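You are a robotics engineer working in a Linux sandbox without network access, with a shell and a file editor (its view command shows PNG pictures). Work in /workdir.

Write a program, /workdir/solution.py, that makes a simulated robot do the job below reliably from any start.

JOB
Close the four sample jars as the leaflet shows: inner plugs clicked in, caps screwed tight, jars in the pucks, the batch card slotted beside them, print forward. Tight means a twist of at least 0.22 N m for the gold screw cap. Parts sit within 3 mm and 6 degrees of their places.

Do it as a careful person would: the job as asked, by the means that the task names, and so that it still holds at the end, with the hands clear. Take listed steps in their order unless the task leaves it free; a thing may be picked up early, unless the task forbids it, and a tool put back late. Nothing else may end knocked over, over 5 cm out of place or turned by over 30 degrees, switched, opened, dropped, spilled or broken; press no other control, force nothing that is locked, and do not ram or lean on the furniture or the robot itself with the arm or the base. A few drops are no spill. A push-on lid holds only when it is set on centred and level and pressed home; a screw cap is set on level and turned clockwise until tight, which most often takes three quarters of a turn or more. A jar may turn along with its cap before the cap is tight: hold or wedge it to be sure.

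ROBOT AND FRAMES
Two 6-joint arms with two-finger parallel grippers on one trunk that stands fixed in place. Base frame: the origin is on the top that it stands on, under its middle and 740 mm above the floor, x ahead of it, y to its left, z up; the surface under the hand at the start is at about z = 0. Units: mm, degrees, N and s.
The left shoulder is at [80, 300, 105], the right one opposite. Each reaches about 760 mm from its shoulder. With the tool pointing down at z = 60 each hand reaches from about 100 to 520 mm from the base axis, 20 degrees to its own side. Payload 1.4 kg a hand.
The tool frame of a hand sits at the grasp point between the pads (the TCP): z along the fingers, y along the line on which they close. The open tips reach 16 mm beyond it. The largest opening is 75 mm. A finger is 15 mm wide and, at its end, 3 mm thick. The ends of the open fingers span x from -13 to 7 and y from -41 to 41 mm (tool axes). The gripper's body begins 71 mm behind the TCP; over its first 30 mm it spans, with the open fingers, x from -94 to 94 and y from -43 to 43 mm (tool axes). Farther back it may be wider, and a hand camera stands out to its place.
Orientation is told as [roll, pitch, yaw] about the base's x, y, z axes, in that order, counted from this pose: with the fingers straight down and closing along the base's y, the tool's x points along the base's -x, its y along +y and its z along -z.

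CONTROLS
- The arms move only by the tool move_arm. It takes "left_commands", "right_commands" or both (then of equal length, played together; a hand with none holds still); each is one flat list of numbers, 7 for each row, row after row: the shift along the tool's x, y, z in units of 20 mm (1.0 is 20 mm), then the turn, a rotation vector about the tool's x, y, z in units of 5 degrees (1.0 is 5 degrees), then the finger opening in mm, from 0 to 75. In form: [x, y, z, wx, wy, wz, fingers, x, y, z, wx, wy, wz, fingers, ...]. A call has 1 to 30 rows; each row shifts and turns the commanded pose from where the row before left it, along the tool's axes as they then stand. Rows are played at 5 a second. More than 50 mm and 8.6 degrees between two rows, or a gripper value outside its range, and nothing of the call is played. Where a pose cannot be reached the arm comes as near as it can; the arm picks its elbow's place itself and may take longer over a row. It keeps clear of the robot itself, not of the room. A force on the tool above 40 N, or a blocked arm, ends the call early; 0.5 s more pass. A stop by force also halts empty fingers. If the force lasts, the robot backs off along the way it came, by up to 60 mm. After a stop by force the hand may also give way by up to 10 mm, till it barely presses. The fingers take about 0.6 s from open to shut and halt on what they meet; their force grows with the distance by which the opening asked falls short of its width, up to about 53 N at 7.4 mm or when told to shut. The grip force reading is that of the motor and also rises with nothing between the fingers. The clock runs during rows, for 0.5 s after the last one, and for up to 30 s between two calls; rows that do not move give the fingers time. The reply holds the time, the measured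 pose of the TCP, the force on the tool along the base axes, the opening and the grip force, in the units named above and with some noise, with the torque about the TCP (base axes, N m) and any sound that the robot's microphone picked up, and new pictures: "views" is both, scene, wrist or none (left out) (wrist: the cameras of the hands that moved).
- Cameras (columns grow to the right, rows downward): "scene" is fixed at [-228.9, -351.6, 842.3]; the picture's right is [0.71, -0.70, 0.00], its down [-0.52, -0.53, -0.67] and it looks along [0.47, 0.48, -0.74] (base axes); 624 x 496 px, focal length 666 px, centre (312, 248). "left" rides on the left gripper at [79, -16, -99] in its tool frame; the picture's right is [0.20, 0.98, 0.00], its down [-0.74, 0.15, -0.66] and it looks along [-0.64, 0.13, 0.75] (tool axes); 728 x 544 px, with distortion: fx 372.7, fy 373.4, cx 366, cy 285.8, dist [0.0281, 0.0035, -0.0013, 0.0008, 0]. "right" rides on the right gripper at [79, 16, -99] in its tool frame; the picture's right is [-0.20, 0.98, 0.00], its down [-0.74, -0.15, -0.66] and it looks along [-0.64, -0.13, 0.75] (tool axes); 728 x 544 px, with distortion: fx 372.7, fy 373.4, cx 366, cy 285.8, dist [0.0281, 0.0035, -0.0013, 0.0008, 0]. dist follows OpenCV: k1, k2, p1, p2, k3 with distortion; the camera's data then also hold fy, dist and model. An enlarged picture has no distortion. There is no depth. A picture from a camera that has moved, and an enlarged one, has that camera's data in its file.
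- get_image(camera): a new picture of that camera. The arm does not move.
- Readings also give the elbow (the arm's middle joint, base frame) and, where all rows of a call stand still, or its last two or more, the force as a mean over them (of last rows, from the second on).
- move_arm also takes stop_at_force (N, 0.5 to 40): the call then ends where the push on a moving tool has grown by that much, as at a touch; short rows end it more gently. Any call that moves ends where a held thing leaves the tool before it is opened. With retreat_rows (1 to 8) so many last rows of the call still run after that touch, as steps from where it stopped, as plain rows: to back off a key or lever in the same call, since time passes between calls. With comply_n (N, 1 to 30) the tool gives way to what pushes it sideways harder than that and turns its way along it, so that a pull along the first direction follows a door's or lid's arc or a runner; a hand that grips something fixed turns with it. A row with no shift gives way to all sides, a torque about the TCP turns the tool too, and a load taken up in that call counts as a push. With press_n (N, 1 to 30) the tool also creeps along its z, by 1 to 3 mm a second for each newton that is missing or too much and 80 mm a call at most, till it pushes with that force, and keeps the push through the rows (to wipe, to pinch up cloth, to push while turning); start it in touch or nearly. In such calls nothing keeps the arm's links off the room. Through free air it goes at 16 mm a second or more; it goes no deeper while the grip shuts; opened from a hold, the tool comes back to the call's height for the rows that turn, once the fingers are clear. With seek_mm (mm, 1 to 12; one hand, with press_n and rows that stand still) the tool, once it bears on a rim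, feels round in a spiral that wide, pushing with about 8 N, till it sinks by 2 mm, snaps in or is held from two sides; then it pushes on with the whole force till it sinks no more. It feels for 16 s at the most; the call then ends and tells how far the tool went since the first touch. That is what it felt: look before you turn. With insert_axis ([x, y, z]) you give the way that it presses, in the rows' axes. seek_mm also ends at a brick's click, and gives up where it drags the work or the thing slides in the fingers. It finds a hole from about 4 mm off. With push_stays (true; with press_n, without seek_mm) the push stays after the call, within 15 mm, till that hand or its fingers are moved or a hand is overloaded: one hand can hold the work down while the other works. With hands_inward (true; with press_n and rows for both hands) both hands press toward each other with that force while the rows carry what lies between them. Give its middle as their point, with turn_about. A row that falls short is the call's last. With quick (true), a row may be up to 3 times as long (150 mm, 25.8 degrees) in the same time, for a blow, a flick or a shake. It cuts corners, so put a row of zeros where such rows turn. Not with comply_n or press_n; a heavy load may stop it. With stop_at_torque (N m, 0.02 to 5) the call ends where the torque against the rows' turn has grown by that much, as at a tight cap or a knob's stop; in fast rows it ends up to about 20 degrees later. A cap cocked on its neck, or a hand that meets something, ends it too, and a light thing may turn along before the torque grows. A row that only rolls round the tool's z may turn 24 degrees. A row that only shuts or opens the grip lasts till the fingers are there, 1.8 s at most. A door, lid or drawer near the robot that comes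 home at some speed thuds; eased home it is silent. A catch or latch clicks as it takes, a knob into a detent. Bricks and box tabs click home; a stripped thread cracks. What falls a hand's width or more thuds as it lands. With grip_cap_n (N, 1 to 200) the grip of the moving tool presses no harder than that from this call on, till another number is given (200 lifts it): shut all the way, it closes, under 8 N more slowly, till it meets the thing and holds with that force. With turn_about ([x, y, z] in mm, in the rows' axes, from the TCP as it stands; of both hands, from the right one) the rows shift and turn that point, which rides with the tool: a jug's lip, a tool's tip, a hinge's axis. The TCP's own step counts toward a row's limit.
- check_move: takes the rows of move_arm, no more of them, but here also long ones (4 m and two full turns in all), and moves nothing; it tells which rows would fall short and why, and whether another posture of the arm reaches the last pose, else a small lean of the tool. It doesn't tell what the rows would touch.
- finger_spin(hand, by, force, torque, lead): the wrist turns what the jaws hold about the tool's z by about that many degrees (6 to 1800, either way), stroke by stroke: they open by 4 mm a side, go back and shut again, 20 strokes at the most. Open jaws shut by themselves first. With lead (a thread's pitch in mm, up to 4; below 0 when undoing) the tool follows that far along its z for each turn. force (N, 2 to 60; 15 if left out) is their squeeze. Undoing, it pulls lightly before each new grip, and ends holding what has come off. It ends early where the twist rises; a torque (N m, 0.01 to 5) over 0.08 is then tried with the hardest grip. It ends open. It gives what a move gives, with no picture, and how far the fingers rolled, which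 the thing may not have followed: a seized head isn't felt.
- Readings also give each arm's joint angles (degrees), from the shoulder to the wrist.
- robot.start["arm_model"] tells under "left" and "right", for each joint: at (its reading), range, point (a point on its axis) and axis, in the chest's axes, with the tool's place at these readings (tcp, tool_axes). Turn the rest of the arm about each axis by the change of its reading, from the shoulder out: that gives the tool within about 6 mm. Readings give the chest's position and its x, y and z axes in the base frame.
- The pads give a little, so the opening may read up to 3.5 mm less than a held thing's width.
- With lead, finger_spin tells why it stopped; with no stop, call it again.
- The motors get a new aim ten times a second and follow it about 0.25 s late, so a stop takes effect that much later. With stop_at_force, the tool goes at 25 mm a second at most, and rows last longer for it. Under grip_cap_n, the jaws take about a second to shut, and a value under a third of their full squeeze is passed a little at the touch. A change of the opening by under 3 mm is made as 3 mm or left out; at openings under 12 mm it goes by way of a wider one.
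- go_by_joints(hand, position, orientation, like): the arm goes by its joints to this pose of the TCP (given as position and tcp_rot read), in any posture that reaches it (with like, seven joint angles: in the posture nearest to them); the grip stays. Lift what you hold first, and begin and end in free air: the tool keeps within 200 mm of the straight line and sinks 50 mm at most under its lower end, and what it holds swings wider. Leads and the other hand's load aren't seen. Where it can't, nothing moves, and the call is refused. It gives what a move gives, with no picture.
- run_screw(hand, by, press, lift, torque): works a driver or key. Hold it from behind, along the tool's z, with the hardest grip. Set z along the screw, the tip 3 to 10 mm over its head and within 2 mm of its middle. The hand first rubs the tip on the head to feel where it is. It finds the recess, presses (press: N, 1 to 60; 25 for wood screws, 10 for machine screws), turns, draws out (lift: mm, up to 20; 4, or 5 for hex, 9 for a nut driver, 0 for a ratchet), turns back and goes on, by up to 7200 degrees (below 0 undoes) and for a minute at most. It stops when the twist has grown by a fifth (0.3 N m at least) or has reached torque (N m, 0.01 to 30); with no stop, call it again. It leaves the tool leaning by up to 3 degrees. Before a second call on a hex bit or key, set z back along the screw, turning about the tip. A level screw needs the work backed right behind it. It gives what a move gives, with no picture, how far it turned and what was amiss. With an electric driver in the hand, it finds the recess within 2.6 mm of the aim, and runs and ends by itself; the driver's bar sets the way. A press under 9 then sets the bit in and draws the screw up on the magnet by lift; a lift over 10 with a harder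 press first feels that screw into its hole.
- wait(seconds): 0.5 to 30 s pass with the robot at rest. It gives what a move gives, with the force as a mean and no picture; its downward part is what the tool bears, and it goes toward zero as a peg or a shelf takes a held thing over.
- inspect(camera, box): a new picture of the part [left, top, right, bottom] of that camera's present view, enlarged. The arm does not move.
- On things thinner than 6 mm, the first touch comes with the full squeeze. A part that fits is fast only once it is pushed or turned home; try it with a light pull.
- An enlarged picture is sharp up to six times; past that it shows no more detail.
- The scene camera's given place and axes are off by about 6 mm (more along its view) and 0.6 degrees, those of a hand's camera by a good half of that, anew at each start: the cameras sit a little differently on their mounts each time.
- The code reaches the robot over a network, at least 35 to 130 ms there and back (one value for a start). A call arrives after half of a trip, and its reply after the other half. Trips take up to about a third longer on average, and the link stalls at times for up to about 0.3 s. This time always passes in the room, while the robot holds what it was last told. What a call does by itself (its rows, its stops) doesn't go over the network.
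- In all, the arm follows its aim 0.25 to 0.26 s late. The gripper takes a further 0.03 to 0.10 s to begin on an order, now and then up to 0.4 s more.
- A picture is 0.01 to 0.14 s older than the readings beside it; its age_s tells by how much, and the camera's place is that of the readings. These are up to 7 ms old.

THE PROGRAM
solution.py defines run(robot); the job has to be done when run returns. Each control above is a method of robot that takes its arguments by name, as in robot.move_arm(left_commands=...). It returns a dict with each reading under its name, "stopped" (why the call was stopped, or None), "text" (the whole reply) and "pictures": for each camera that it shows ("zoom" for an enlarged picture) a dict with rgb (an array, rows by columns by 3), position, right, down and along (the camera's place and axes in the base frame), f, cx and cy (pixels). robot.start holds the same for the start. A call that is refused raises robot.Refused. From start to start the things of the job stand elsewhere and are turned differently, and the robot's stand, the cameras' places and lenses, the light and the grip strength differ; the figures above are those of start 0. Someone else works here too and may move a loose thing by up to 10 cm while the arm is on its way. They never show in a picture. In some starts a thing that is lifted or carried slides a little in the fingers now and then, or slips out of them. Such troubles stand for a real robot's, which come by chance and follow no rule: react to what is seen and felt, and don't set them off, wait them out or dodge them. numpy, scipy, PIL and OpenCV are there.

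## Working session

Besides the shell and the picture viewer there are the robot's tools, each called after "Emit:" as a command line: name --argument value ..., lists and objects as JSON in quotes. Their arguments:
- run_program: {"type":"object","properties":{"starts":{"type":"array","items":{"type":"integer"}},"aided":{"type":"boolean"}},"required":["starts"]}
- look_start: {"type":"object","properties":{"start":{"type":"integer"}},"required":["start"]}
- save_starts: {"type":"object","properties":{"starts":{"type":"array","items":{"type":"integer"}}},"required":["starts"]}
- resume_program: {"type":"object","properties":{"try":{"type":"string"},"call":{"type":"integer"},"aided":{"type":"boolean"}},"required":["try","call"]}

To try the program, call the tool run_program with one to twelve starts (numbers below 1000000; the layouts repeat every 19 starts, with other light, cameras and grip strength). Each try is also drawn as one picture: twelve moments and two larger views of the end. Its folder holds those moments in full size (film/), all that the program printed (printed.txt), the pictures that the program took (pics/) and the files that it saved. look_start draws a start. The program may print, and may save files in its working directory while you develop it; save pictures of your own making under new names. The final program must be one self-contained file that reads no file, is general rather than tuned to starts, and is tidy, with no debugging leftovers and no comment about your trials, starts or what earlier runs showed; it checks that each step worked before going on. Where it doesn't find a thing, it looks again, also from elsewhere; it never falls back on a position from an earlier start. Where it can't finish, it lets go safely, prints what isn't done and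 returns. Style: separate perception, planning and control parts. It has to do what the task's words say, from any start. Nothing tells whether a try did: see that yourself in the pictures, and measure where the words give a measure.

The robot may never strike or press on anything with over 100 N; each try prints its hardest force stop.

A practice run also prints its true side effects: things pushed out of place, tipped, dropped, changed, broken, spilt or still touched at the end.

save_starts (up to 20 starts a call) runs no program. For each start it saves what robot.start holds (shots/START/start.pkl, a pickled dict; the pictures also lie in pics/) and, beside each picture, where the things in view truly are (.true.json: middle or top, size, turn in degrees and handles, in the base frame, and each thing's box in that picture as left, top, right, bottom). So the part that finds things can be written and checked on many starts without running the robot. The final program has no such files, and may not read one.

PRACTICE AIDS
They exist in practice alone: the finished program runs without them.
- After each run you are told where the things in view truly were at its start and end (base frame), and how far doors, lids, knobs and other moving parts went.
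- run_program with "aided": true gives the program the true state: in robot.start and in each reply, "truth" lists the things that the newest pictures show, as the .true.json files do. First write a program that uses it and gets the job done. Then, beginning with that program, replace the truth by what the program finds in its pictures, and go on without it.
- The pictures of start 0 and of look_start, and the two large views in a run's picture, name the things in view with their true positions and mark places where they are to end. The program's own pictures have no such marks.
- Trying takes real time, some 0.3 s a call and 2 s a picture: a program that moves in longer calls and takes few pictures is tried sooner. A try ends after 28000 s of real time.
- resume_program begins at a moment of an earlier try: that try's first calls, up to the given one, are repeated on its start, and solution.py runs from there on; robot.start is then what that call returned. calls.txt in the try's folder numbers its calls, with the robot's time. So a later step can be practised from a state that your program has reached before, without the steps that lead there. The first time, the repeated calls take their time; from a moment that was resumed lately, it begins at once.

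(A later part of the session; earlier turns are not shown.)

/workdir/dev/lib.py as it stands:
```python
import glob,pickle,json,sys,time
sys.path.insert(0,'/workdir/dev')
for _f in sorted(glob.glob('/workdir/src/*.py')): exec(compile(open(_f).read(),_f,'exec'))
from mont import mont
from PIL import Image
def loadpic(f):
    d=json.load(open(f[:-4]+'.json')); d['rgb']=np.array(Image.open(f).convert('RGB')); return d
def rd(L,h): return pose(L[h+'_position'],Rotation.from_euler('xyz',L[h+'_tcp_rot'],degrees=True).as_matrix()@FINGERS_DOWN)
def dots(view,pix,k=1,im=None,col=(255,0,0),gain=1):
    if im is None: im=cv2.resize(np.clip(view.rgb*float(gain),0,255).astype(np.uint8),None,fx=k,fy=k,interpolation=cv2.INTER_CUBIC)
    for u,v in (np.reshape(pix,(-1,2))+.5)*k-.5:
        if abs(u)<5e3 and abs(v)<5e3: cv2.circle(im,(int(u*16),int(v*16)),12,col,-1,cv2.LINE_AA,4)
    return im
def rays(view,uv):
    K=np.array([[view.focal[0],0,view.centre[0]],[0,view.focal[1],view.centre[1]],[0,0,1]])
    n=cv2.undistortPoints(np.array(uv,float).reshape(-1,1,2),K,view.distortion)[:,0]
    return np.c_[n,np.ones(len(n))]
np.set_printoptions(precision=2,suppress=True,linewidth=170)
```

Emit:
run_program --starts '[102,103,104,105,106,107]' --aided true

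```text
start 102: the program ran to its end; ended at 1228 s after 841 calls; force stops 0; side effects: none; picture: runs/052_start102/film.png
truly, at the start (base frame, mm): sample jar middle [259.0, 249.0, 21.0], turned -90.0 degrees; sample jar middle [338.0, 312.0, 21.0], turned -58.0 degrees; sample jar middle [207.0, 338.0, 21.0], turned 15.0 degrees; sample jar middle [333.0, 142.0, 21.0], turned -53.0 degrees; batch card middle [437.0, -64.0, 47.0], turned -100.0 degrees; white inner plug middle [249.0, 530.0, 24.0], turned -88.0 degrees; gold screw cap middle [106.0, 86.0, 11.0], turned -99.0 degrees; white inner plug middle [252.0, 464.0, 24.0], turned -88.0 degrees; gold screw cap middle [203.0, 49.0, 11.0], turned -43.0 degrees; white inner plug middle [315.0, 532.0, 24.0], turned -88.0 degrees; white inner plug middle [317.0, 466.0, 24.0], turned -88.0 degrees; gold screw cap middle [266.0, -69.0, 11.0], turned 102.0 degrees; plug board middle [283.0, 498.0, 10.0], turned -88.0 degrees; card stand middle [437.0, -64.0, 14.0], turned -100.0 degrees; leaflet middle [661.0, 231.0, 133.0], turned -84.0 degrees
truly, at the end (base frame, mm): sample jar middle [421.0, 416.0, 51.0], turned -40.0 degrees; sample jar middle [420.0, 331.0, 51.0], turned -132.0 degrees; sample jar middle [420.0, 164.0, 51.0], turned -63.0 degrees; sample jar middle [421.0, 248.0, 51.0], turned -130.0 degrees; batch card middle [437.0, -64.0, 47.0], turned -100.0 degrees; gold screw cap middle [420.0, 331.0, 70.0], turned -81.0 degrees; gold screw cap middle [421.0, 416.0, 71.0], turned 37.0 degrees; gold screw cap middle [421.0, 248.0, 70.0], turned -91.0 degrees; white inner plug middle [313.0, 408.0, 4.0], turned -113.0 degrees; plug board middle [284.0, 500.0, 10.0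], turned -88.0 degrees

start 103: the program ran to its end; ended at 1589 s after 986 calls; force stops 0; side effects: none; picture: runs/052_start103/film.png
truly, at the start (base frame, mm): sample jar middle [121.0, 81.0, 21.0], turned -60.0 degrees; sample jar middle [240.0, 110.0, 21.0], turned -93.0 degrees; sample jar middle [112.0, -8.0, 21.0], turned -103.0 degrees; sample jar middle [226.0, -71.0, 21.0], turned 3.0 degrees; batch card middle [384.0, -273.0, 47.0], turned -69.0 degrees; white inner plug middle [200.0, 343.0, 24.0], turned -103.0 degrees; gold screw cap middle [75.0, -136.0, 11.0], turned -92.0 degrees; white inner plug middle [185.0, 279.0, 24.0], turned -103.0 degrees; gold screw cap middle [151.0, -327.0, 11.0], turned 88.0 degrees; white inner plug middle [264.0, 329.0, 24.0], turned -103.0 degrees; gold screw cap middle [228.0, -165.0, 11.0], turned -88.0 degrees; white inner plug middle [250.0, 264.0, 24.0], turned -103.0 degrees; gold screw cap middle [237.0, -312.0, 11.0], turned 169.0 degrees; card stand middle [384.0, -273.0, 14.0], turned -69.0 degrees; plug board middle [225.0, 304.0, 10.0], turned -103.0 degrees; leaflet middle [570.0, 114.0, 133.0], turned -82.0 degrees
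truly, at the end (base frame, mm): sample jar middle [369.0, 216.0, 51.0], turned -44.0 degrees; sample jar middle [371.0, 132.0, 51.0], turned -91.0 degrees; sample jar middle [369.0, -36.0, 51.0], turned -70.0 degrees; sample jar middle [370.0, 49.0, 51.0], turned -64.0 degrees; gold screw cap middle [371.0, 132.0, 71.0], turned -132.0 degrees; white inner plug middle [369.0, -36.0, 70.0], turned 178.0 degrees; gold screw cap middle [369.0, 216.0, 71.0], turned -130.0 degrees; gold screw cap middle [440.0, 196.0, 24.0], turned -92.0 degrees; gold screw cap middle [370.0, 49.0, 71.0], turned -155.0 degrees; plug board middle [225.0, 304.0, 10.0], turned -103.0 degrees; card stand middle [384.0, -273.0, 14.0], turned -69.0 degrees

start 104: the program ran to its end; ended at 1268 s after 820 calls; force stops 1, the hardest at 40 N; side effects: none; picture: runs/052_start104/film.png
truly, at the start (base frame, mm): sample jar middle [220.0, 300.0, 21.0], turned -97.0 degrees; sample jar middle [327.0, 321.0, 21.0], turned 91.0 degrees; sample jar middle [125.0, 178.0, 21.0], turned 175.0 degrees; sample jar middle [231.0, 213.0, 21.0], turned 2.0 degrees; batch card middle [454.0, -53.0, 47.0], turned -55.0 degrees; white inner plug middle [263.0, 553.0, 24.0], turned -101.0 degrees; gold screw cap middle [174.0, 66.0, 11.0], turned -86.0 degrees; white inner plug middle [251.0, 489.0, 24.0], turned -101.0 degrees; gold screw cap middle [95.0, 42.0, 11.0], turned 0.0 degrees; white inner plug middle [328.0, 541.0, 24.0], turned -101.0 degrees; gold screw cap middle [301.0, 87.0, 11.0], turned -153.0 degrees; white inner plug middle [315.0, 476.0, 24.0], turned -101.0 degrees; gold screw cap middle [214.0, -87.0, 11.0], turned 60.0 degrees; leaflet middle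 [647.0, 343.0, 133.0], turned -74.0 degrees; plug board middle [289.0, 515.0, 10.0], turned -101.0 degrees; card stand middle [454.0, -53.0, 14.0], turned -55.0 degrees
truly, at the end (base frame, mm): sample jar middle [421.0, 247.0, 51.0], turned 180.0 degrees; sample jar middle [419.0, 165.0, 51.0], turned 164.0 degrees; batch card middle [454.0, -53.0, 47.0], turned -55.0 degrees; gold screw cap middle [420.0, 331.0, 70.0], turned -47.0 degrees; gold screw cap middle [95.0, 42.0, 11.0], turned 0.0 degrees; white inner plug middle [246.0, 337.0, 4.0], turned -118.0 degrees; gold screw cap middle [419.0, 165.0, 70.0], turned 79.0 degrees; plug board middle [289.0, 515.0, 10.0], turned -101.0 degrees

start 105: the program ran to its end; ended at 684 s after 487 calls; force stops 0; side effects: none; picture: runs/052_start105/film.png
truly, at the start (base frame, mm): sample jar middle [191.0, 123.0, 21.0], turned 95.0 degrees; sample jar middle [273.0, 122.0, 21.0], turned 90.0 degrees; sample jar middle [152.0, 19.0, 21.0], turned 18.0 degrees; sample jar middle [328.0, 0.0, 21.0], turned 158.0 degrees; batch card middle [434.0, -208.0, 47.0], turned -64.0 degrees; white inner plug middle [259.0, 414.0, 24.0], turned -106.0 degrees; gold screw cap middle [187.0, -81.0, 11.0], turned -13.0 degrees; white inner plug middle [241.0, 351.0, 24.0], turned -106.0 degrees; gold screw cap middle [190.0, -241.0, 11.0], turned -179.0 degrees; white inner plug middle [322.0, 396.0, 24.0], turned -106.0 degrees; gold screw cap middle [288.0, -92.0, 11.0], turned -89.0 degrees; white inner plug middle [304.0, 333.0, 24.0], turned -106.0 degrees; gold screw cap middle [320.0, -239.0, 11.0], turned -46.0 degrees; card stand middle [434.0, -208.0, 14.0], turned -64.0 degrees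; plug board middle [282.0, 374.0, 10.0], turned -106.0 degrees; leaflet middle [636.0, 56.0, 133.0], turned -83.0 degrees
truly, at the end (base frame, mm): sample jar middle [420.0, 98.0, 51.0], turned 67.0 degrees; sample jar middle [420.0, 267.0, 51.0], turned 66.0 degrees; sample jar middle [420.0, 183.0, 51.0], turned 17.0 degrees; sample jar middle [420.0, 14.0, 51.0], turned 122.0 degrees; batch card middle [434.0, -208.0, 47.0], turned -64.0 degrees; gold screw cap middle [420.0, 267.0, 71.0], turned 24.0 degrees; gold screw cap middle [190.0, -241.0, 11.0], turned -179.0 degrees; white inner plug middle [492.0, 208.0, 4.0], turned 28.0 degrees; gold screw cap middle [420.0, 183.0, 70.0], turned -92.0 degrees; gold screw cap middle [420.0, 98.0, 71.0], turned -28.0 degrees; plug board middle [282.0, 374.0, 10.0], turned -106.0 degrees; card stand middle [434.0, -208.0, 14.0], turned -64.0 degrees

start 106: the program ran to its end; ended at 1490 s after 941 calls; force stops 0; side effects: none; picture: runs/052_start106/film.png
truly, at the start (base frame, mm): sample jar middle [216.0, 39.0, 21.0], turned -74.0 degrees; sample jar middle [326.0, 70.0, 21.0], turned 159.0 degrees; sample jar middle [209.0, -69.0, 21.0], turned -154.0 degrees; sample jar middle [307.0, -28.0, 21.0], turned 45.0 degrees; batch card middle [453.0, -309.0, 47.0], turned -126.0 degrees; white inner plug middle [268.0, 308.0, 24.0], turned -92.0 degrees; gold screw cap middle [251.0, -208.0, 11.0], turned 78.0 degrees; white inner plug middle [266.0, 242.0, 24.0], turned -92.0 degrees; gold screw cap middle [249.0, -378.0, 11.0], turned -13.0 degrees; white inner plug middle [334.0, 306.0, 24.0], turned -92.0 degrees; gold screw cap middle [313.0, -110.0, 11.0], turned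 -93.0 degrees; white inner plug middle [332.0, 240.0, 24.0], turned -92.0 degrees; gold screw cap middle [348.0, -290.0, 11.0], turned 20.0 degrees; card stand middle [453.0, -309.0, 14.0], turned -126.0 degrees; plug board middle [300.0, 274.0, 10.0], turned -92.0 degrees; leaflet middle [668.0, -60.0, 133.0], turned -88.0 degrees
truly, at the end (base frame, mm): sample jar middle [419.0, 167.0, 51.0], turned -76.0 degrees; sample jar middle [421.0, 83.0, 51.0], turned -134.0 degrees; batch card middle [453.0, -309.0, 47.0], turned -126.0 degrees; gold screw cap middle [221.0, -125.0, 28.0], turned 59.0 degrees; gold screw cap middle [421.0, 83.0, 70.0], turned 54.0 degrees; gold screw cap middle [419.0, 167.0, 70.0], turned 23.0 degrees; gold screw cap middle [314.0, -289.0, 27.0], turned -164.0 degrees; plug board middle [300.0, 274.0, 10.0], turned -92.0 degrees; card stand middle [453.0, -309.0, 14.0], turned -126.0 degrees

start 107: the program ran to its end; ended at 1744 s after 1069 calls; force stops 0; side effects: none; picture: runs/052_start107/film.png
truly, at the start (base frame, mm): sample jar middle [305.0, 202.0, 21.0], turned -97.0 degrees; sample jar middle [325.0, 110.0, 21.0], turned -38.0 degrees; sample jar middle [170.0, 30.0, 21.0], turned 72.0 degrees; sample jar middle [285.0, 5.0, 21.0], turned 19.0 degrees; batch card middle [537.0, -208.0, 47.0], turned -75.0 degrees; white inner plug middle [193.0, 363.0, 24.0], turned -74.0 degrees; gold screw cap middle [119.0, -160.0, 11.0], turned -34.0 degrees; white inner plug middle [210.0, 300.0, 24.0], turned -74.0 degrees; gold screw cap middle [234.0, -152.0, 11.0], turned -103.0 degrees; white inner plug middle [256.0, 381.0, 24.0], turned -74.0 degrees; gold screw cap middle [328.0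, -131.0, 11.0], turned -89.0 degrees; white inner plug middle [274.0, 317.0, 24.0], turned -74.0 degrees; gold screw cap middle [339.0, -244.0, 11.0], turned 64.0 degrees; card stand middle [537.0, -208.0, 14.0], turned -75.0 degrees; plug board middle [233.0, 340.0, 10.0], turned -74.0 degrees; leaflet middle [642.0, 168.0, 133.0], turned -97.0 degrees
truly, at the end (base frame, mm): sample jar middle [419.0, 266.0, 51.0], turned -129.0 degrees; sample jar middle [421.0, 182.0, 51.0], turned 86.0 degrees; batch card middle [537.0, -208.0, 47.0], turned -75.0 degrees; gold screw cap middle [421.0, 99.0, 70.0], turned -42.0 degrees; gold screw cap middle [419.0, 266.0, 70.0], turned -28.0 degrees; gold screw cap middle [271.0, 166.0, 28.0], turned -7.0 degrees; gold screw cap middle [421.0, 182.0, 70.0], turned 63.0 degrees; plug board middle [233.0, 340.0, 10.0], turned -74.0 degrees
```

```bash
cd /workdir/runs; for s in 102 103 104; do echo "=== $s"; grep -E "DROP|PRINT|let go|PLAN.*None|Traceback|Error|likeliest|missing [1-9]|stopped" 052_start$s/dev.txt | grep -v "tight at" | grep -v "lost the" | cut -c1-200; done
```

```text
=== 102
[93 #41] DROP jar row 3 held [402.8 384.9  62. ] -> [([258.0, 326.0, 21.0], [0.0, 41.0], 180, '')]
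[124 #61] searched jar missing 1 [209. 342.  20.]t0 [334. 146.  20.]t0 [261. 253.  20.]t0 []
[164 #85]   likeliest of 2 views for [259.9 330.7  22.9] t179 -> [262. 330.  20.] t179 T[258, 326]z[0.0, 41.0]t180y-111
[164 #86] PLAN left jar [262.2 330.   40.5] -> None merit -81.0 lean 48 grip [-9.6  0.  31.8] heading -47 
[199 #103]   let go tilt 88 low 9.6 at [311. 339.] hand tilt 43 [-0.7, -0.3, 7.0]
[241 #130]   likeliest of 6 views for [315.1 321.3  27.9] t90 -> [315.2 321.6  27.2] t90 T[313, 318]z[-5.0, 59.0]t90y7
[241 #131] PLAN left jar [312.9 341.9  27.3] -> None merit 6.0 lean 36 grip [-7.9  0.  33.3] heading 87 
[279 #148]   let go tilt 12 low 2.3 at [169.7 160.2] hand tilt 42 [-0.8, -0.4, 0.1]
[335 #194]    * stopped in row 4 (left hand): the held thing left the tool; the commanded pose is now the measured one
[356 #212] DROP jar row 0 held [331.6 147.8  21.2] -> [([330.0, 144.0, 21.0], [0.0, 41.0], 0, '')]
[410 #258] DROP jar row 3 held [255.5 333.9  86.6] -> [([202.0, 340.0, 21.0], [0.0, 41.0], 0, '')]
[466 #305] DROP jar row 9 held [363.2 258.1 107. ] -> [([312.0, 293.0, 21.0], [0.0, 41.0], 0, '')]
[523 #355] DROP plug row 0 held [421.9 421.5  77. ] -> [([420.0, 417.0, 71.0], [67.0, 74.0], 0, 'rack'), ([322.0, 451.0, 22.0], [2.0, 42.0], 41, '')]
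[554 #378]   likeliest of 6 views for [422.5 419.9  71. ] t1 -> [422.5 419.8  71.1] t1 T[420, 417]z[67.0, 74.0]t0y-109
[681 #456]   likeliest of 6 views for [324.9 454.9  22.3] t41 -> [325.3 455.7  22.6] t41 T[322, 451]z[2.0, 42.0]t41y-92
[681 #456] PRINT the plug of puck 3: a plug was no longer where it had been seen
[694 #459] PLAN left plug [324.8 457.9  20. ] -> None merit 11.8 lean 30 grip [-6.9  0.  20.6] heading 70 
[718 #476] DROP plug row 3 held [311.1 393.4  56.6] -> [([313.0, 408.0, 4.0], [0.0, 7.0], 0, '')]
[796 #539] PRINT the plug of puck 4: the fingers met something on their way down
[820 #563] PRINT the plug of puck 4: the fingers met something on their way down
[845 #587] PRINT the plug of puck 4: the fingers met something on their way down
[858 #597] PRINT the plug of puck 4: a plug was no longer where it had been seen
[889 #618] DROP cap row 15 held [404.3 244.6  93.7] -> [([285.0, 196.0, 11.0], [0.0, 21.0], 180, '')]
[934 #647]   likeliest of 6 views for [287.2 199.4  10.5] t180 -> [287.4 199.4  10.6] t180 T[285, 196]z[0.0, 21.0]t180y-139
[934 #648] PLAN left cap [287.4 199.4  21.1] -> None merit -80.0 lean -36 grip [ 6.2  0.  24.6] heading 122 
[974 #662]   let go tilt 93 low 1.2 at [290.6 200.3] hand tilt 51 [0.0, 0.3, 3.1]
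[1032 #698]   likeliest of 6 views for [294.2 195.5  25.1] t93 -> [291.9 191.5  28. ] t90 T[290, 188]z[-11.0, 67.0]t90y-8
[1032 #699] PLAN left cap [293.4 201.9  28. ] -> None merit 5.4 lean -24 grip [ 4.   0.  24.6] heading -76 
[1062 #710]   let go tilt 18 low 0.2 at [290.9 198.6] hand tilt 48 [0.6, 0.2, 1.2]
[1125 #758] DROP cap row 8 held [263.5 113.   80.1] -> [([224.0, 93.0, 11.0], [0.0, 21.0], 0, '')]
[1186 #807] DROP cap row 6 held [387.8 152.9  89.1] -> [([305.0, 84.0, 11.0], [0.0, 21.0], 0, '')]
[1228 #841] PRINT Not done: the plug of puck 4 (a plug was no longer where it had been seen)
=== 103
[188 #90] PRINT the jar of puck 2: a jar was no longer where it had been seen
[254 #137] DROP jar row 14 held [375.6  47.8  60. ] -> [([351.0, 35.0, 62.0], [41.0, 82.0], 0, 'rack')]
[297 #161]   likeliest of 6 views for [357.3  33.3  61.5] t0 -> [357.2  33.3  61.4] t0 T[351, 35]z[41.0, 82.0]t0y13
[297 #162] PLAN left jar [357.3  33.3  40.9] -> None merit 13.2 lean 12 grip [-3.5  0.  33.9] heading 50 
[329 #174]   let go tilt 0 low 0.3 at [249.5 120.5] hand tilt 12 [0.9, -0.5, 1.0]
[396 #225] DROP jar row 0 held [378.2 -38.   45.9] -> [([370.0, -36.0, 51.0], [30.0, 71.0], 0, 'rack')]
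[427 #248]   likeliest of 6 views for [379.7 -37.   50.8] t0 -> [379.7 -36.9  50.5] t0 T[370, -36]z[30.0, 71.0]t0y-71
[555 #339] DROP plug row 6 held [310.2 258.9 104.6] -> [([270.0, 365.0, 10.0], [-6.0, 26.0], 23, '')]
[587 #362]   likeliest of 6 views for [262.8 360.3  10.2] t23 -> [263.5 360.2  10.1] t23 T[270, 365]z[-6.0, 26.0]t23y-146
[587 #363] PLAN left plug [263.3 358.8   6.9] -> None merit 10.9 lean -12 grip [ 1.5  0.  21.6] heading 64 
[618 #377]   let go tilt 1 low -0.5 at [290.9 419.3] hand tilt 12 [2.9, 1.7, 2.0]
[698 #439] DROP plug row 1 held [215.6 249.4  83.8] -> [([186.0, 279.0, 24.0], [20.0, 27.0], 0, '')]
[803 #501] DROP cap row 17 held [369.5 214.9  89.2] -> [([75.0, -136.0, 11.0], [0.0, 21.0], 0, ''), ([151.0, -327.0, 11.0], [0.0, 21.0], 0, ''), ([440.0, 196.0, 24.0], [-7.0, 56.0], 145, ''), ([237.0,
[834 #521] searched cap missing 1 [  89. -149.   10.]t0 [ 257. -318.   10.]t0 [ 172. -336.   10.]t0 []
[932 #584] searched cap missing 1 [  89. -149.   10.]t0 [ 257. -318.   10.]t0 [ 172. -336.   10.]t0 []
[962 #608]   let go tilt 0 low 2.4 at [169.7 -18.9] hand tilt 20 [-0.3, 1.1, 2.4]
[1104 #692] DROP cap row 8 held [ 367.4 -184.6  110.8] -> [([440.0, 196.0, 24.0], [-7.0, 56.0], 145, ''), ([299.0, -288.0, 17.0], [0.0, 34.0], 166, '')]
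[1146 #721]   likeliest of 6 views for [ 319.  -300.8   10.1] t180 -> [ 319.2 -300.9   10. ] t180 T[299, -288]z[0.0, 34.0]t166y-156
[1166 #730] searched cap missing 1 [ 319. -301.   10.]t180 [0, 1]
[1166 #731] PLAN right cap [ 319.2 -300.9   20.5] -> None merit -80.0 lean -36 grip [ 6.2  0.  24.6] heading -105 
[1197 #745]   let go tilt 93 low 0.9 at [ 310.3 -300.4] hand tilt 51 [0.1, -0.1, 0.9]
[1242 #775]   likeliest of 6 views for [ 313.2 -292.7   27.3] t89 -> [ 313.7 -290.9   27. ] t90 T[294, -288]z[-9.0, 65.0]t90y-16
[1260 #784] searched cap missing 1 [ 314. -291.   27.]t90 [0, 1]
[1260 #785] PLAN right cap [ 311.1 -301.    27. ] -> None merit 1.7 lean -30 grip [ 5.1  0.  24.7] heading 76 
[1285 #798]   let go tilt 15 low 1.8 at [ 314.  -278.4] hand tilt 45 [-0.3, -0.3, 1.8]
[1319 #819] searched cap missing 1 [ 311. -279.   10.]t0 [0, 1]
[1472 #915] searched cap missing 1  [0, 1, 2]
[1472 #915] PRINT the cap of puck 4: no loose cap is to be seen
[1578 #979] searched cap missing 1  [0, 1, 2]
[1578 #979] PRINT the cap of puck 4: no loose cap is to be seen
[1581 #981] PRINT the cap of puck 4: no loose cap is to be seen
[1584 #983] PRINT the cap of puck 4: no loose cap is to be seen
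[1589 #986] PRINT Not done: the cap of puck 4 (no loose cap is to be seen)
=== 104
[227 #136] DROP jar row 9 held [312.2 134.1  82.8] -> [([236.0, 149.0, 21.0], [0.0, 41.0], 0, '')]
[290 #191] DROP plug row 5 held [397.4 433.1  88.3] -> [([352.0, 444.0, 9.0], [-4.0, 22.0], 18, '')]
[322 #214]   likeliest of 6 views for [348.6 442.9   8.2] t18 -> [348.6 442.9   8.1] t18 T[352, 444]z[-4.0, 22.0]t18y-72
[322 #215] PLAN left plug [347.5 443.    4.8] -> None merit 3.4 lean 12 grip [-3.5  0.  20.8] heading -36 
[347 #226]   let go tilt 0 low 2.1 at [310.1 358.9] hand tilt 30 [-0.2, -0.1, 0.0]
[417 #282] DROP plug row 4 held [380.1 404.3  87.5] -> [([351.0, 450.0, 9.0], [-4.0, 23.0], 20, '')]
[448 #305]   likeliest of 6 views for [347.4 449.3   8.9] t20 -> [347.5 449.3   8.9] t20 T[351, 450]z[-4.0, 23.0]t20y-126
[448 #306] PLAN left plug [346.4 449.5   5.6] -> None merit 3.3 lean 18 grip [-4.7  0.  20.9] heading -37 
[476 #321]   let go tilt 2 low -0.8 at [310.3 361. ] hand tilt 36 [0.4, 0.3, 0.6]
[532 #361] PRINT the plug of puck 3: a plug was no longer where it had been seen
[558 #382] DROP plug row 13 held [422.5 292.   99.9] -> [([353.0, 393.0, 7.0], [-1.0, 14.0], 172, '')]
[596 #408]   likeliest of 6 views for [350.3 392.8   5.8] t173 -> [350.2 391.7   6.9] t172 T[353, 393]z[-1.0, 14.0]t172y158
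[596 #409] PLAN left plug [349.7 391.7  10.3] -> None merit -44.8 lean 42 grip [-8.8  0.  19.5] heading 26 
[620 #420]    * stopped in row 1 (left hand): the force on the tool passed its limit at 40 N (the readings are from after the stop); the commanded pose is now the measured one
[620 #420] PRINT the plug of puck 3: the left arm stopped in row 1 (left hand): the force on the tool passed its limit at 40 N (the readings are from after the stop); the commanded pose is now the mea
[654 #444]   likeliest of 6 views for [350.1 391.6   6.6] t172 -> [350.3 391.6   6.4] t172 T[353, 392]z[-1.0, 14.0]t172y158
[654 #445] PLAN left plug [349.8 391.6   9.9] -> None merit -44.1 lean 42 grip [-8.8  0.  19.5] heading 14 
[690 #468]   let go tilt 173 low -0.2 at [308.7 280.4] hand tilt 30 [-0.6, -0.9, 0.9]
[725 #492]   likeliest of 6 views for [308.4 281.4   4.5] t179 -> [309.1 280.8   1.6] t176 T[310, 283]z[0.0, 7.0]t180y78
[725 #493] PLAN left plug [309. 281.   5.] -> None merit -35.5 lean 36 grip [-7.9  0.  20.2] heading 84 
[758 #505] PRINT the plug of puck 3: the fingers shut to 0.0 mm, which is no plug
[794 #528]   likeliest of 6 views for [316.3 303.1   4.1] t179 -> [316.7 302.7   2.5] t178 T[318, 304]z[0.0, 7.0]t180y69
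[794 #529] PLAN left plug [316.6 302.8   6. ] -> None merit -33.7 lean 42 grip [-8.8  0.  19.5] heading 85 
[827 #543] DROP plug row 2 held [313.1 301.  103.6] -> [([315.0, 301.0, 4.0], [0.0, 7.0], 180, '')]
[862 #566]   likeliest of 6 views for [313.1 299.8   4.5] t179 -> [313.5 299.4   2.6] t177 T[315, 301]z[0.0, 7.0]t180y78
[862 #567] PLAN left plug [313.5 299.6   6.1] -> None merit -34.7 lean 42 grip [-8.8  0.  19.5] heading 68 
[903 #580]   let go tilt 76 low 32.2 at [310.5 279.7] hand tilt 60 [0.6, -0.4, 0.7]
[1014 #660] DROP cap row 15 held [396.3 248.5  90.3] -> [([271.0, 139.0, 11.0], [0.0, 21.0], 180, '')]
[1057 #689]   likeliest of 6 views for [271.8 137.1  10.5] t180 -> [272.6 136.8  10.4] t180 T[271, 139]z[0.0, 21.0]t180y19
[1057 #690] PLAN left cap [272.6 136.8  20.9] -> None merit -80.0 lean -36 grip [ 6.2  0.  24.6] heading -131 
[1093 #701]   let go tilt 93 low 0.3 at [250.4 139.4] hand tilt 51 [-0.3, 0.3, 0.6]
[1149 #737]   likeliest of 6 views for [256.9 144.6  27.8] t90 -> [256.8 144.4  27.7] t90 T[256, 147]z[-4.0, 60.0]t90y-56
[1149 #738] PLAN left cap [248.2 138.4  27.7] -> None merit 5.7 lean -24 grip [ 4.   0.  24.6] heading 75 
[1182 #754]   let go tilt 18 low -0.3 at [250.9 139.4] hand tilt 48 [0.3, -0.4, 0.2]
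[1268 #820] PRINT Not done: the plug of puck 3 (the fingers shut to 0.0 mm, which is no plug)
```

```bash
cd /workdir/runs; for s in 105 106 107; do echo "=== $s"; grep -E "DROP|PRINT|let go|PLAN.*None|Traceback|Error|likeliest|missing [1-9]|stopped" 052_start$s/dev.txt | grep -v "tight at" | grep -v "lost the" | cut -c1-200; done
```

```text
=== 105
[262 #163] DROP plug row 11 held [423.5 270.   87. ] -> [([518.0, 347.0, 4.0], [0.0, 7.0], 0, '')]
[334 #220] DROP plug row 7 held [407.4 272.9  93.1] -> [([398.0, 374.0, 4.0], [0.0, 7.0], 0, '')]
[410 #280] DROP plug row 11 held [426.5 125.   89.7] -> [([492.0, 208.0, 4.0], [0.0, 7.0], 0, '')]
[487 #337] PRINT the plug of puck 4: a plug was no longer where it had been seen
[498 #347] PRINT the plug of puck 4: a plug was no longer where it had been seen
[509 #357] PRINT the plug of puck 4: a plug was no longer where it had been seen
[520 #367] PRINT the plug of puck 4: a plug was no longer where it had been seen
[623 #449] DROP cap row 0 held [ 322.3 -219.1   65.3] -> [([326.0, -236.0, 11.0], [0.0, 21.0], 0, '')]
[684 #487] PRINT Not done: the plug of puck 4 (a plug was no longer where it had been seen)
=== 106
[287 #179] DROP plug row 6 held [382.6 192.4  92.1] -> [([301.0, 77.0, 4.0], [0.0, 7.0], 0, '')]
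[443 #294] DROP plug row 15 held [453.9 -12.1 103.7] -> [([536.0, 30.0, 4.0], [0.0, 7.0], 0, '')]
[548 #365] DROP cap row 8 held [424.1  94.   93.5] -> [([249.0, -378.0, 11.0], [0.0, 21.0], 0, ''), ([211.0, 106.0, 11.0], [0.0, 21.0], 180, ''), ([348.0, -290.0, 11.0], [0.0, 21.0], 0, '')]
[576 #385] searched cap missing 1 [ 275. -378.   10.]t0 [ 269. -208.   10.]t0 [ 369. -286.   10.]t0 []
[615 #412]   likeliest of 6 views for [216.5 103.8  10.8] t180 -> [216.1 104.1  10.8] t180 T[211, 106]z[0.0, 21.0]t180y-26
[615 #413] PLAN left cap [216.1 104.1  21.3] -> None merit -80.0 lean -36 grip [ 6.2  0.  24.6] heading -99 
[644 #424]   let go tilt 92 low 1.8 at [210.   99.8] hand tilt 51 [-0.3, -0.5, 3.1]
[692 #457]   likeliest of 6 views for [218.1 103.   28. ] t88 -> [218.1 103.   28. ] t88 T[212, 105]z[-13.0, 67.0]t88y108
[692 #458] PLAN left cap [208.4  98.9  27.7] -> None merit 6.1 lean -30 grip [ 5.1  0.  24.7] heading 76 
[719 #470]   let go tilt 13 low 1.5 at [212.1 117.6] hand tilt 46 [0.2, -0.7, 1.6]
[779 #518] DROP cap row 10 held [464.4 -95.1 104.4] -> [([249.0, -378.0, 11.0], [0.0, 21.0], 0, ''), ([539.0, -146.0, 11.0], [0.0, 21.0], 180, '')]
[815 #544]   likeliest of 6 views for [ 553.9 -134.2   10.7] t180 -> [ 554.7 -135.6   10.2] t180 T[539, -146]z[0.0, 21.0]t180y-144
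[815 #545] PLAN right cap [ 554.8 -135.6   20.7] -> None merit -82.8 lean -36 grip [ 6.2  0.  24.6] heading -109 
[846 #561]   let go tilt 94 low 1.2 at [ 330.7 -280.4] hand tilt 50 [0.4, 0.0, 1.7]
[879 #582] searched cap missing 1 [ 275. -378.   10.]t0 [ 269. -208.   10.]t0 [0]
[982 #647]   likeliest of 5 views for [ 310.6 -302.1   54.7] t83 -> None
[1005 #659] searched cap missing 1 [ 275. -378.   10.]t0 [ 269. -208.   10.]t0 [0]
[1082 #708] DROP cap row 14 held [414.9 -33.5 103.6] -> [([164.0, -161.0, 20.0], [0.0, 41.0], 164, ''), ([314.0, -289.0, 27.0], [-13.0, 67.0], 88, '')]
[1112 #728] searched cap missing 2  [0, 1]
[1166 #754]   likeliest of 4 views for [ 176.2 -169.3   11.6] t180 -> [ 176.3 -169.7   11. ] t180 T[164, -161]z[0.0, 41.0]t164y-126
[1252 #804] searched cap missing 1 [ 176. -170.   11.]t180 [0, 1]
[1252 #810] PRINT the cap of puck 3: no hand gets at a cap
[1307 #836]   likeliest of 4 views for [ 175.1 -166.5   13.8] t179 -> [ 176.7 -170.1   11.6] t180 T[164, -161]z[0.0, 41.0]t164y-126
[1400 #889] searched cap missing 1 [ 177. -170.   12.]t180 [0, 1]
[1400 #892] PLAN right cap [ 176.7 -170.1   22.1] -> None merit -80.2 lean -36 grip [ 6.2  0.  24.6] heading 88 
[1434 #906]   let go tilt 93 low 1.9 at [ 230.  -119.5] hand tilt 51 [-0.1, 0.3, 2.3]
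[1466 #927] searched cap missing 2  [0, 1]
[1466 #927] PRINT the cap of puck 3: no loose cap is to be seen
[1470 #929] PRINT the cap of puck 3: no loose cap is to be seen
[1472 #931] PRINT the cap of puck 4: no loose cap is to be seen
[1474 #933] PRINT the cap of puck 4: no loose cap is to be seen
[1477 #935] PRINT the cap of puck 4: no loose cap is to be seen
[1479 #937] PRINT the cap of puck 4: no loose cap is to be seen
[1490 #941] PRINT Not done: the cap of puck 3 (no loose cap is to be seen)
[1490 #941] PRINT Not done: the cap of puck 4 (no loose cap is to be seen)
=== 107
[200 #111] DROP jar row 0 held [426.9 105.8  48.1] -> [([420.0, 98.0, 51.0], [30.0, 71.0], 0, 'rack')]
[249 #143]   likeliest of 6 views for [427.  105.5  50.7] t0 -> [427.4 105.6  50.3] t0 T[420, 98]z[30.0, 71.0]t0y-33
[277 #162] DROP jar row 7 held [431.7  21.5  62.9] -> [([194.0, -96.0, 21.0], [0.0, 41.0], 0, '')]
[358 #214] DROP plug row 3 held [341.7 300.4  80. ] -> [([338.0, 355.0, 4.0], [0.0, 7.0], 180, '')]
[390 #237]   likeliest of 6 views for [330.8 358.4   3.2] t179 -> [330.9 357.6   2.8] t178 T[338, 355]z[0.0, 7.0]t180y42
[390 #238] PLAN left plug [330.8 357.7   6.3] -> None merit -36.2 lean 42 grip [-8.8  0.  19.5] heading 58 
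[425 #252]   let go tilt 78 low 25.8 at [310.  220.2] hand tilt 57 [-0.8, 0.8, 0.2]
[509 #315] DROP plug row 14 held [423.1 190.6  90.5] -> [([419.0, 182.0, 71.0], [67.0, 74.0], 0, 'rack')]
[540 #338]   likeliest of 6 views for [422.  189.4  70.9] t0 -> [422.3 189.2  70.5] t1 T[419, 182]z[67.0, 74.0]t0y-113
[586 #363] DROP plug row 7 held [324.3 301.1 110.8] -> [([378.0, 411.0, 4.0], [0.0, 7.0], 180, '')]
[618 #386]   likeliest of 6 views for [366.7 415.9   4.3] t180 -> [367.2 414.8   3.4] t178 T[378, 411]z[0.0, 7.0]t180y6
[618 #387] PLAN left plug [367.2 414.9   6.9] -> None merit -37.0 lean 42 grip [-8.8  0.  19.5] heading 47 
[651 #402]   let go tilt 76 low 33.1 at [250.1 480.8] hand tilt 60 [0.4, 0.1, 0.0]
[735 #460] DROP plug row 14 held [406.4 122.2 124.1] -> [([187.0, 121.0, 4.0], [0.0, 7.0], 180, '')]
[774 #480] searched plug missing 1  [0, 1, 2]
[820 #507]   likeliest of 6 views for [193.9 115.5   4.7] t180 -> [193.5 114.8   3.3] t179 T[187, 121]z[0.0, 7.0]t180y-146
[839 #509] PLAN right plug [193.5 114.8   6.8] -> None merit -35.2 lean 42 grip [-8.8  0.  19.5] heading 6 
[870 #525]   let go tilt 77 low 33.5 at [ 292.  -280.1] hand tilt 60 [-0.8, 0.7, 0.4]
[967 #587] DROP cap row 15 held [430.2 227.2  96.2] -> [([119.0, -160.0, 11.0], [0.0, 21.0], 0, ''), ([517.0, 180.0, 11.0], [0.0, 21.0], 180, ''), ([328.0, -131.0, 11.0], [0.0, 21.0], 0, ''), ([339.0,
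[1005 #613]   likeliest of 6 views for [520.3 192.6  10.1] t180 -> [520.4 192.8  10.4] t180 T[517, 180]z[0.0, 21.0]t180y-64
[1005 #614] PLAN left cap [520.4 192.7  20.9] -> None merit -83.2 lean 42 grip [-8.8  0.  21.6] heading -74 
[1031 #625]   let go tilt 93 low 1.9 at [291.5 199.7] hand tilt 45 [-0.1, -0.5, 1.5]
[1083 #658]   likeliest of 6 views for [291.2 207.5  28. ] t89 -> [291.4 207.6  28.1] t90 T[290, 208]z[-9.0, 65.0]t90y3
[1083 #659] PLAN left cap [292.6 197.1  28.1] -> None merit 8.7 lean -36 grip [ 6.2  0.  24.6] heading 121 
[1117 #669]   let go tilt 9 low -1.5 at [289.7 200.5] hand tilt 45 [-0.1, -0.4, 0.0]
[1183 #721] DROP cap row 12 held [427.3 165.7  92.2] -> [([119.0, -160.0, 11.0], [0.0, 21.0], 0, ''), ([501.0, 38.0, 11.0], [0.0, 21.0], 180, ''), ([339.0, -244.0, 11.0], [0.0, 21.0], 0, '')]
[1220 #747]   likeliest of 6 views for [512.7  50.4   9.9] t180 -> [512.   49.9  10. ] t180 T[501, 38]z[0.0, 21.0]t180y52
[1220 #748] PLAN left cap [512.1  49.9  20.5] -> None merit -86.4 lean 36 grip [-7.9  0.  22.3] heading 28 
[1251 #763]   let go tilt 99 low 1.8 at [270.1 160.8] hand tilt 45 [-0.6, -0.4, 1.6]
[1287 #784] searched cap missing 1 [ 365. -241.   10.]t0 [ 142. -170.   10.]t0 [0]
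[1389 #845] searched cap missing 1 [ 365. -241.   10.]t0 [ 142. -170.   10.]t0 [0]
[1464 #896] DROP cap row 2 held [ 160.  -135.1  100.9] -> [([125.0, -153.0, 11.0], [0.0, 21.0], 0, ''), ([271.0, 166.0, 28.0], [-12.0, 68.0], 90, '')]
[1475 #904] searched cap missing 1 [ 147. -163.   10.]t0 [0, 1]
[1626 #998] searched cap missing 1  [0, 1, 2]
[1626 #998] PRINT the cap of puck 4: no loose cap is to be seen
[1734 #1062] searched cap missing 1  [0, 1, 2]
[1734 #1062] PRINT the cap of puck 4: no loose cap is to be seen
[1737 #1064] PRINT the cap of puck 4: no loose cap is to be seen
[1739 #1066] PRINT the cap of puck 4: no loose cap is to be seen
[1744 #1069] PRINT Not done: the cap of puck 4 (no loose cap is to be seen)
```

```bash
cd /workdir/runs; for r in 051_start100 051_start101 052_start104 052_start107; do echo == $r; grep -A7 -E "PLAN.*plug.*None merit -[34]" $r/dev.txt | grep -E "PLAN|grip w|tips at|PRINT|confirm_f" | cut -c1-170; done; echo; awk -F'[#\\]]' '$2>=520 && $2<=600' 052_start102/dev.txt | cut -c1-200;  awk -F'[#\\]]' '$2>=325 && $2<=350' 052_start105/dev.txt | cut -c1-200
```

```text
== 051_start100
[238 #174] PLAN left plug [358.1 491.5  12.4] -> None merit -47.8 lean 42 grip [-8.8  0.  19.5] heading 15 
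[249 #180]   grip w 39.1 12.2
[249 #180]   tips at -7.2
[259 #183] PRINT the plug of puck 1: the left arm lost the plug
[272 #191]   confirm_fallen False 0.60/87 [241.8 308.2   7.1] t167 T[241, 314]z[0.0, 7.0]t0y94
== 051_start101
[439 #325] PLAN left plug [523.7 510.2   7.5] -> None merit -37.8 lean 42 grip [-8.8  0.  19.5] heading -70 
[457 #337] PRINT the plug of puck 4: the fingers shut to 0.0 mm, which is no plug
[468 #345]   confirm_fallen True 0.94/122 [542.7 499.4   3.6] t179 T[530, 508]z[0.0, 7.0]t180y112
[468 #346] PLAN left plug [542.6 499.3   7.1] -> None merit -36.6 lean 42 grip [-8.8  0.  19.5] heading 57 
[483 #358]   grip w 43.0 13.6
[483 #358]   tips at -7.6
[504 #374] PLAN left plug [285.2 392.6   0. ] -> [420.7 209.9  66.5] merit 13.5 lean 12 grip [-3.5  0.  20.8] heading 0 
== 052_start104
[596 #409] PLAN left plug [349.7 391.7  10.3] -> None merit -44.8 lean 42 grip [-8.8  0.  19.5] heading 26 
[611 #411]   confirm_fallen 0.61/72 [350.2 391.7   6.9] t172 T[353, 393]z[-1.0, 14.0]t172y158
[620 #420] PRINT the plug of puck 3: the left arm stopped in row 1 (left hand): the force on the tool passed its limit at 40 N (the readings are from after the stop); the
[654 #445] PLAN left plug [349.8 391.6   9.9] -> None merit -44.1 lean 42 grip [-8.8  0.  19.5] heading 14 
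[670 #447]   confirm_fallen 0.60/71 [350.3 391.6   6.4] t172 T[353, 392]z[-1.0, 14.0]t172y158
[678 #453]   grip w 43.2 13.4
[678 #453]   tips at -10.6
[725 #493] PLAN left plug [309. 281.   5.] -> None merit -35.5 lean 36 grip [-7.9  0.  20.2] heading 84 
[745 #496]   confirm_fallen 0.62/74 [309.1 280.8   1.6] t176 T[310, 283]z[0.0, 7.0]t180y78
[758 #505] PRINT the plug of puck 3: the fingers shut to 0.0 mm, which is no plug
[794 #529] PLAN left plug [316.6 302.8   6. ] -> None merit -33.7 lean 42 grip [-8.8  0.  19.5] heading 85 
[814 #532]   confirm_fallen 0.64/76 [316.7 302.7   2.5] t178 T[318, 304]z[0.0, 7.0]t180y69
[821 #537]   grip w 43.2 12.7
[821 #537]   tips at -6.9
[827 #543] PRINT the plug of puck 4: the left arm lost the plug
[862 #567] PLAN left plug [313.5 299.6   6.1] -> None merit -34.7 lean 42 grip [-8.8  0.  19.5] heading 68 
[883 #570]   confirm_fallen 0.60/71 [313.5 299.4   2.6] t177 T[315, 301]z[0.0, 7.0]t180y78
[889 #574]   grip w 42.8 13.4
[889 #574]   tips at -7.0
[913 #587] PLAN left plug [307.8 243.9   0. ] -> [420.7 163.8  66.5] merit 13.4 lean 12 grip [-3.5  0.  20.8] heading 0 
== 052_start107
[390 #238] PLAN left plug [330.8 357.7   6.3] -> None merit -36.2 lean 42 grip [-8.8  0.  19.5] heading 58 
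[404 #240]   confirm_fallen 0.61/72 [330.9 357.6   2.8] t178 T[338, 355]z[0.0, 7.0]t180y42
[411 #246]   grip w 42.9 13.6
[411 #246]   tips at -5.8
[434 #259] PLAN left plug [300.9 191.4   0. ] -> [418.  273.1  66.5] merit 13.6 lean 12 grip [-3.5  0.  20.8] heading 0 
[618 #387] PLAN left plug [367.2 414.9   6.9] -> None merit -37.0 lean 42 grip [-8.8  0.  19.5] heading 47 
[631 #389]   confirm_fallen 0.62/74 [367.2 414.8   3.4] t178 T[378, 411]z[0.0, 7.0]t180y6
[640 #397]   grip w 42.9 16.0
[640 #397]   tips at -6.7
[661 #409] PLAN left plug [225.8 508.5   0. ] -> [427.5 105.4  66.5] merit 13.1 lean 12 grip [-3.5  0.  20.8] heading 0 
[839 #509] PLAN right plug [193.5 114.8   6.8] -> None merit -35.2 lean 42 grip [-8.8  0.  19.5] heading 6 
[849 #512]   confirm_fallen 0.61/72 [193.5 114.8   3.3] t179 T[187, 121]z[0.0, 7.0]t180y-146
[857 #519]   grip w 43.2 9.8
[857 #519]   tips at -6.4
[880 #532] PLAN right plug [ 293.1 -318.9    0. ] -> [432.2  21.5  66.5] merit 11.3 lean 19 grip [-4.9  0.  20.9] heading -15 

[777 #520] == the plug of puck 4 real 735
[777 #521] PLAN left plug [315.6 410.8   0. ] -> [421.9 167.2  66.5] merit 12.9 lean 12 grip [-3.5  0.  20.8] heading -30 
[780 #523]   confirm plug True 0.94/130 R0.79/152 [315.6 410.9   0. ] moved [-0.   0.1  0. ] dz 0.1 T[313, 408]z[0.0, 7.0]t0y-113
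[782 #525]   confirm plug True 0.86/120 R0.80/74 [315.2 410.9   0. ] moved [-0.3 -0.   0. ] dz 0.3 T[313, 408]z[0.0, 7.0]t0y-113
[796 #539] PRINT the plug of puck 4: the fingers met something on their way down
[796 #539]   RECOVER
[800 #542] PLAN left plug [315.2 410.9   0. ] -> [421.9 167.2  66.5] merit 12.4 lean 19 grip [-4.9  0.  20.9] heading -30 
[805 #547]   confirm plug True 0.94/131 R0.93/210 [315.4 411.    0. ] moved [0.2 0.1 0. ] dz 0.3 T[313, 408]z[0.0, 7.0]t0y-113
[806 #549]   confirm plug True 0.90/125 R0.85/94 [315.5 411.1   0. ] moved [0.1 0.1 0. ] dz 0.4 T[313, 408]z[0.0, 7.0]t0y-113
[820 #563] PRINT the plug of puck 4: the fingers met something on their way down
[820 #563]   RECOVER
[824 #566] PLAN left plug [315.5 411.1   0. ] -> [421.9 167.2  66.5] merit 12.1 lean 19 grip [-4.9  0.  20.9] heading -45 
[829 #571]   confirm plug True 0.93/130 R0.85/184 [315.7 411.1   0. ] moved [ 0.2 -0.   0. ] dz 0.5 T[313, 408]z[0.0, 7.0]t0y-113
[831 #573]   confirm plug True 0.89/124 R0.82/89 [315.9 411.    0. ] moved [ 0.2 -0.   0. ] dz 0.2 T[313, 408]z[0.0, 7.0]t0y-113
[845 #587] PRINT the plug of puck 4: the fingers met something on their way down
[845 #587]   RECOVER
[849 #590] PLAN left plug [315.9 411.    0. ] -> [421.9 167.2  66.5] merit 12.1 lean 12 grip [-3.5  0.  20.8] heading 75 
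[857 #595]   confirm plug True 0.86/118 R0.86/42 [315.9 411.8   0. ] moved [0.  0.8 0. ] dz -0.4 T[313, 408]z[0.0, 7.0]t0y-113
[858 #597]   confirm plug False 0.69/95 r0.77/30 [315.9 411.8   0. ] moved [0. 0. 0.] dz -0.5 T[313, 408]z[0.0, 7.0]t0y-113
[858 #597]  strangers ['[316. 412.   4.]t0q0.73S T[313, 408]z[0.0, 7.0]t0y-113', '[316. 412.   4.]t0q0.75S T[313, 408]z[0.0, 7.0]t0y-113', '[316. 412.   4.]t0q0.70S T[313, 408]z[0.0, 7.0]t0y-113']
[858 #597] searched plug missing 0 [316. 412.   4.]t0 [0, 1, 2]
[858 #597] PRINT the plug of puck 4: a plug was no longer where it had been seen
[858 #597]   RECOVER
[863 #599] == the cap of puck 1 real 797
[863 #600] PLAN left cap [204.   52.8   0. ] -> [422.7 419.2  57.5] merit 13.4 lean 12 grip [-3.5  0.  22.9] heading 0 
[476 #328]    * heard: snap
[476 #328]   snap at [-1.1, 0.8, 29.2] [-0.2, 0.3, 0.5]
[478 #329] == the plug of puck 4 real 466
[478 #330] PLAN left plug [494.7 206.7   0. ] -> [416.7  15.6  66.5] merit 9.7 lean 12 grip [-3.5  0.  20.8] heading 15 
[481 #332]   confirm plug True 0.86/120 r0.79/19 [495.8 207.4   0. ] moved [1.1 0.7 0. ] dz 0.7 T[492, 208]z[0.0, 7.0]t0y28
[483 #334]   confirm plug False 0.42/58 r0.69/27 [495.8 207.4   0. ] moved [0. 0. 0.] dz 0.0 T[492, 208]z[0.0, 7.0]t0y28
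[483 #334]  strangers []
[487 #337]  strangers ['[495. 207.   4.]t0q0.76S T[492, 208]z[0.0, 7.0]t0y28', '[495. 207.   4.]t0q0.74S T[492, 208]z[0.0, 7.0]t0y28', '[495. 207.   3.]t0q0.75S T[492, 208]z[0.0, 7.0]t0y28', '[495. 20
[487 #337] searched plug missing 0 [495. 207.   4.]t0 [0, 1, 2]
[487 #337] PRINT the plug of puck 4: a plug was no longer where it had been seen
[487 #337]   RECOVER
[490 #340] PLAN left plug [495.1 206.7   0. ] -> [416.7  15.6  66.5] merit 8.7 lean 12 grip [-3.5  0.  20.8] heading 0 
[493 #342]   confirm plug True 0.90/125 r0.83/34 [495.3 206.6   0. ] moved [ 0.2 -0.1  0. ] dz 0.1 T[492, 208]z[0.0, 7.0]t0y28
[494 #344]   confirm plug False 0.70/96 r0.83/29 [495.3 206.6   0. ] moved [0. 0. 0.] dz -0.4 T[492, 208]z[0.0, 7.0]t0y28
[494 #344]  strangers []
[498 #347]  strangers ['[495. 207.   4.]t0q0.74S T[492, 208]z[0.0, 7.0]t0y28', '[495. 207.   4.]t0q0.74S T[492, 208]z[0.0, 7.0]t0y28', '[495. 207.   3.]t0q0.76S T[492, 208]z[0.0, 7.0]t0y28', '[495. 20
[498 #347] searched plug missing 0 [495. 207.   3.]t0 [0, 1, 2]
[498 #347] PRINT the plug of puck 4: a plug was no longer where it had been seen
[498 #347]   RECOVER
[502 #350] PLAN left plug [495.1 206.8   0. ] -> [416.7  15.6  66.5] merit 8.2 lean 19 grip [-4.9  0.  20.9] heading 15 
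```

```bash
cd /workdir; cat dev/showlog.py; python3 dev/showlog.py 052_start104 left 409 421 2>&1 | cut -c1-220
```

```text
# usage: showlog.py run side first last
from lib import *
d=glob.glob(f'/workdir/runs/{sys.argv[1]}*')[0]; side=sys.argv[2]
LOG=pickle.load(open(d+'/log.pkl','rb'))[1]
for n in range(int(sys.argv[3]),int(sys.argv[4])+1):
    c,a,r=LOG[n-1]
    if c!='move_arm': print(n,c,r['text'][:150] if c=='check_move' else ''); continue
    s='left' if 'left_commands' in a else 'right'
    rows=np.array(a[s+'_commands']).reshape(-1,7); R=rd(r,s)[:3,:3]
    print(n,s[0],f"t{r['t']:.1f} rows{len(rows)} d",R@rows[:,:3].sum(0)*20,'rot',rows[:,3:6].sum(0)*5,'f',rows[-1,6],'| pos',r[s+'_position'],'F',r[s+'_force'],'w',r[s+'_width'],r[s+'_finger_force'],r['stopped'] or '')
409 check_move every row is in reach
410 l t610.6 rows20 d [ 69.55 -15.61 -60.56] rot [-38.15  -5.33 -73.24] f 60.0 | pos [350.2, 388.1, 51.7] F [-0.9, 0.4, 0.9] w 59.8 0.0 
411 get_image 
412 l t611.8 rows1 d [ -0.74  -0.65 -10.72] rot [-0.01  0.22  0.27] f 60.0 | pos [349.4, 387.4, 41.8] F [-0.9, -0.6, 3.2] w 59.8 0.1 
413 l t612.6 rows1 d [-0.38  0.7  -0.9 ] rot [-0.19  0.03 -0.15] f 60.0 | pos [349.0, 388.3, 41.8] F [-2.2, 0.1, 3.3] w 59.8 0.1 
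414 l t613.4 rows1 d [-0.15  0.21 -0.9 ] rot [-0.11  0.04 -0.07] f 60.0 | pos [349.0, 388.4, 41.7] F [-2.8, -0.6, 4.6] w 59.8 0.1 
415 l t614.2 rows1 d [-0.15  0.15 -0.84] rot [-0.11  0.04 -0.07] f 60.0 | pos [349.0, 388.4, 41.6] F [-4.5, -1.0, 5.7] w 59.8 0.1 
416 l t615.0 rows1 d [-0.15  0.16 -0.79] rot [-0.11  0.04 -0.07] f 60.0 | pos [349.1, 387.8, 41.6] F [-4.0, -0.9, 6.7] w 59.8 0.0 
417 l t615.9 rows1 d [-0.21  0.48 -0.79] rot [-0.08  0.09 -0.16] f 60.0 | pos [348.8, 388.5, 41.5] F [-4.9, -1.7, 5.4] w 59.8 0.0 
418 l t616.7 rows1 d [-0.04  0.1  -0.73] rot [0.02 0.04 0.13] f 60.0 | pos [348.7, 388.7, 41.5] F [-4.9, -1.9, 7.1] w 59.8 0.1 
419 l t618.3 rows5 d [  0.19   0.23 -20.74] rot [-0.01 -0.   -0.01] f 60.0 | pos [348.2, 388.5, 36.9] F [-19.9, -6.8, 25.0] w 59.2 0.2 
420 l t620.2 rows2 d [0. 0. 0.] rot [0. 0. 0.] f 0.0 | pos [354.9, 384.8, 29.0] F [-0.2, 0.5, -3.7] w 39.4 0.2 stopped in row 1 (left hand): the force on the tool passed its limit at 40 N (the readings are from after the
421 l t621.4 rows2 d [0. 0. 0.] rot [0. 0. 0.] f 51.4 | pos [352.3, 385.6, 33.1] F [-0.4, 0.3, 1.1] w 51.3 0.1 
```

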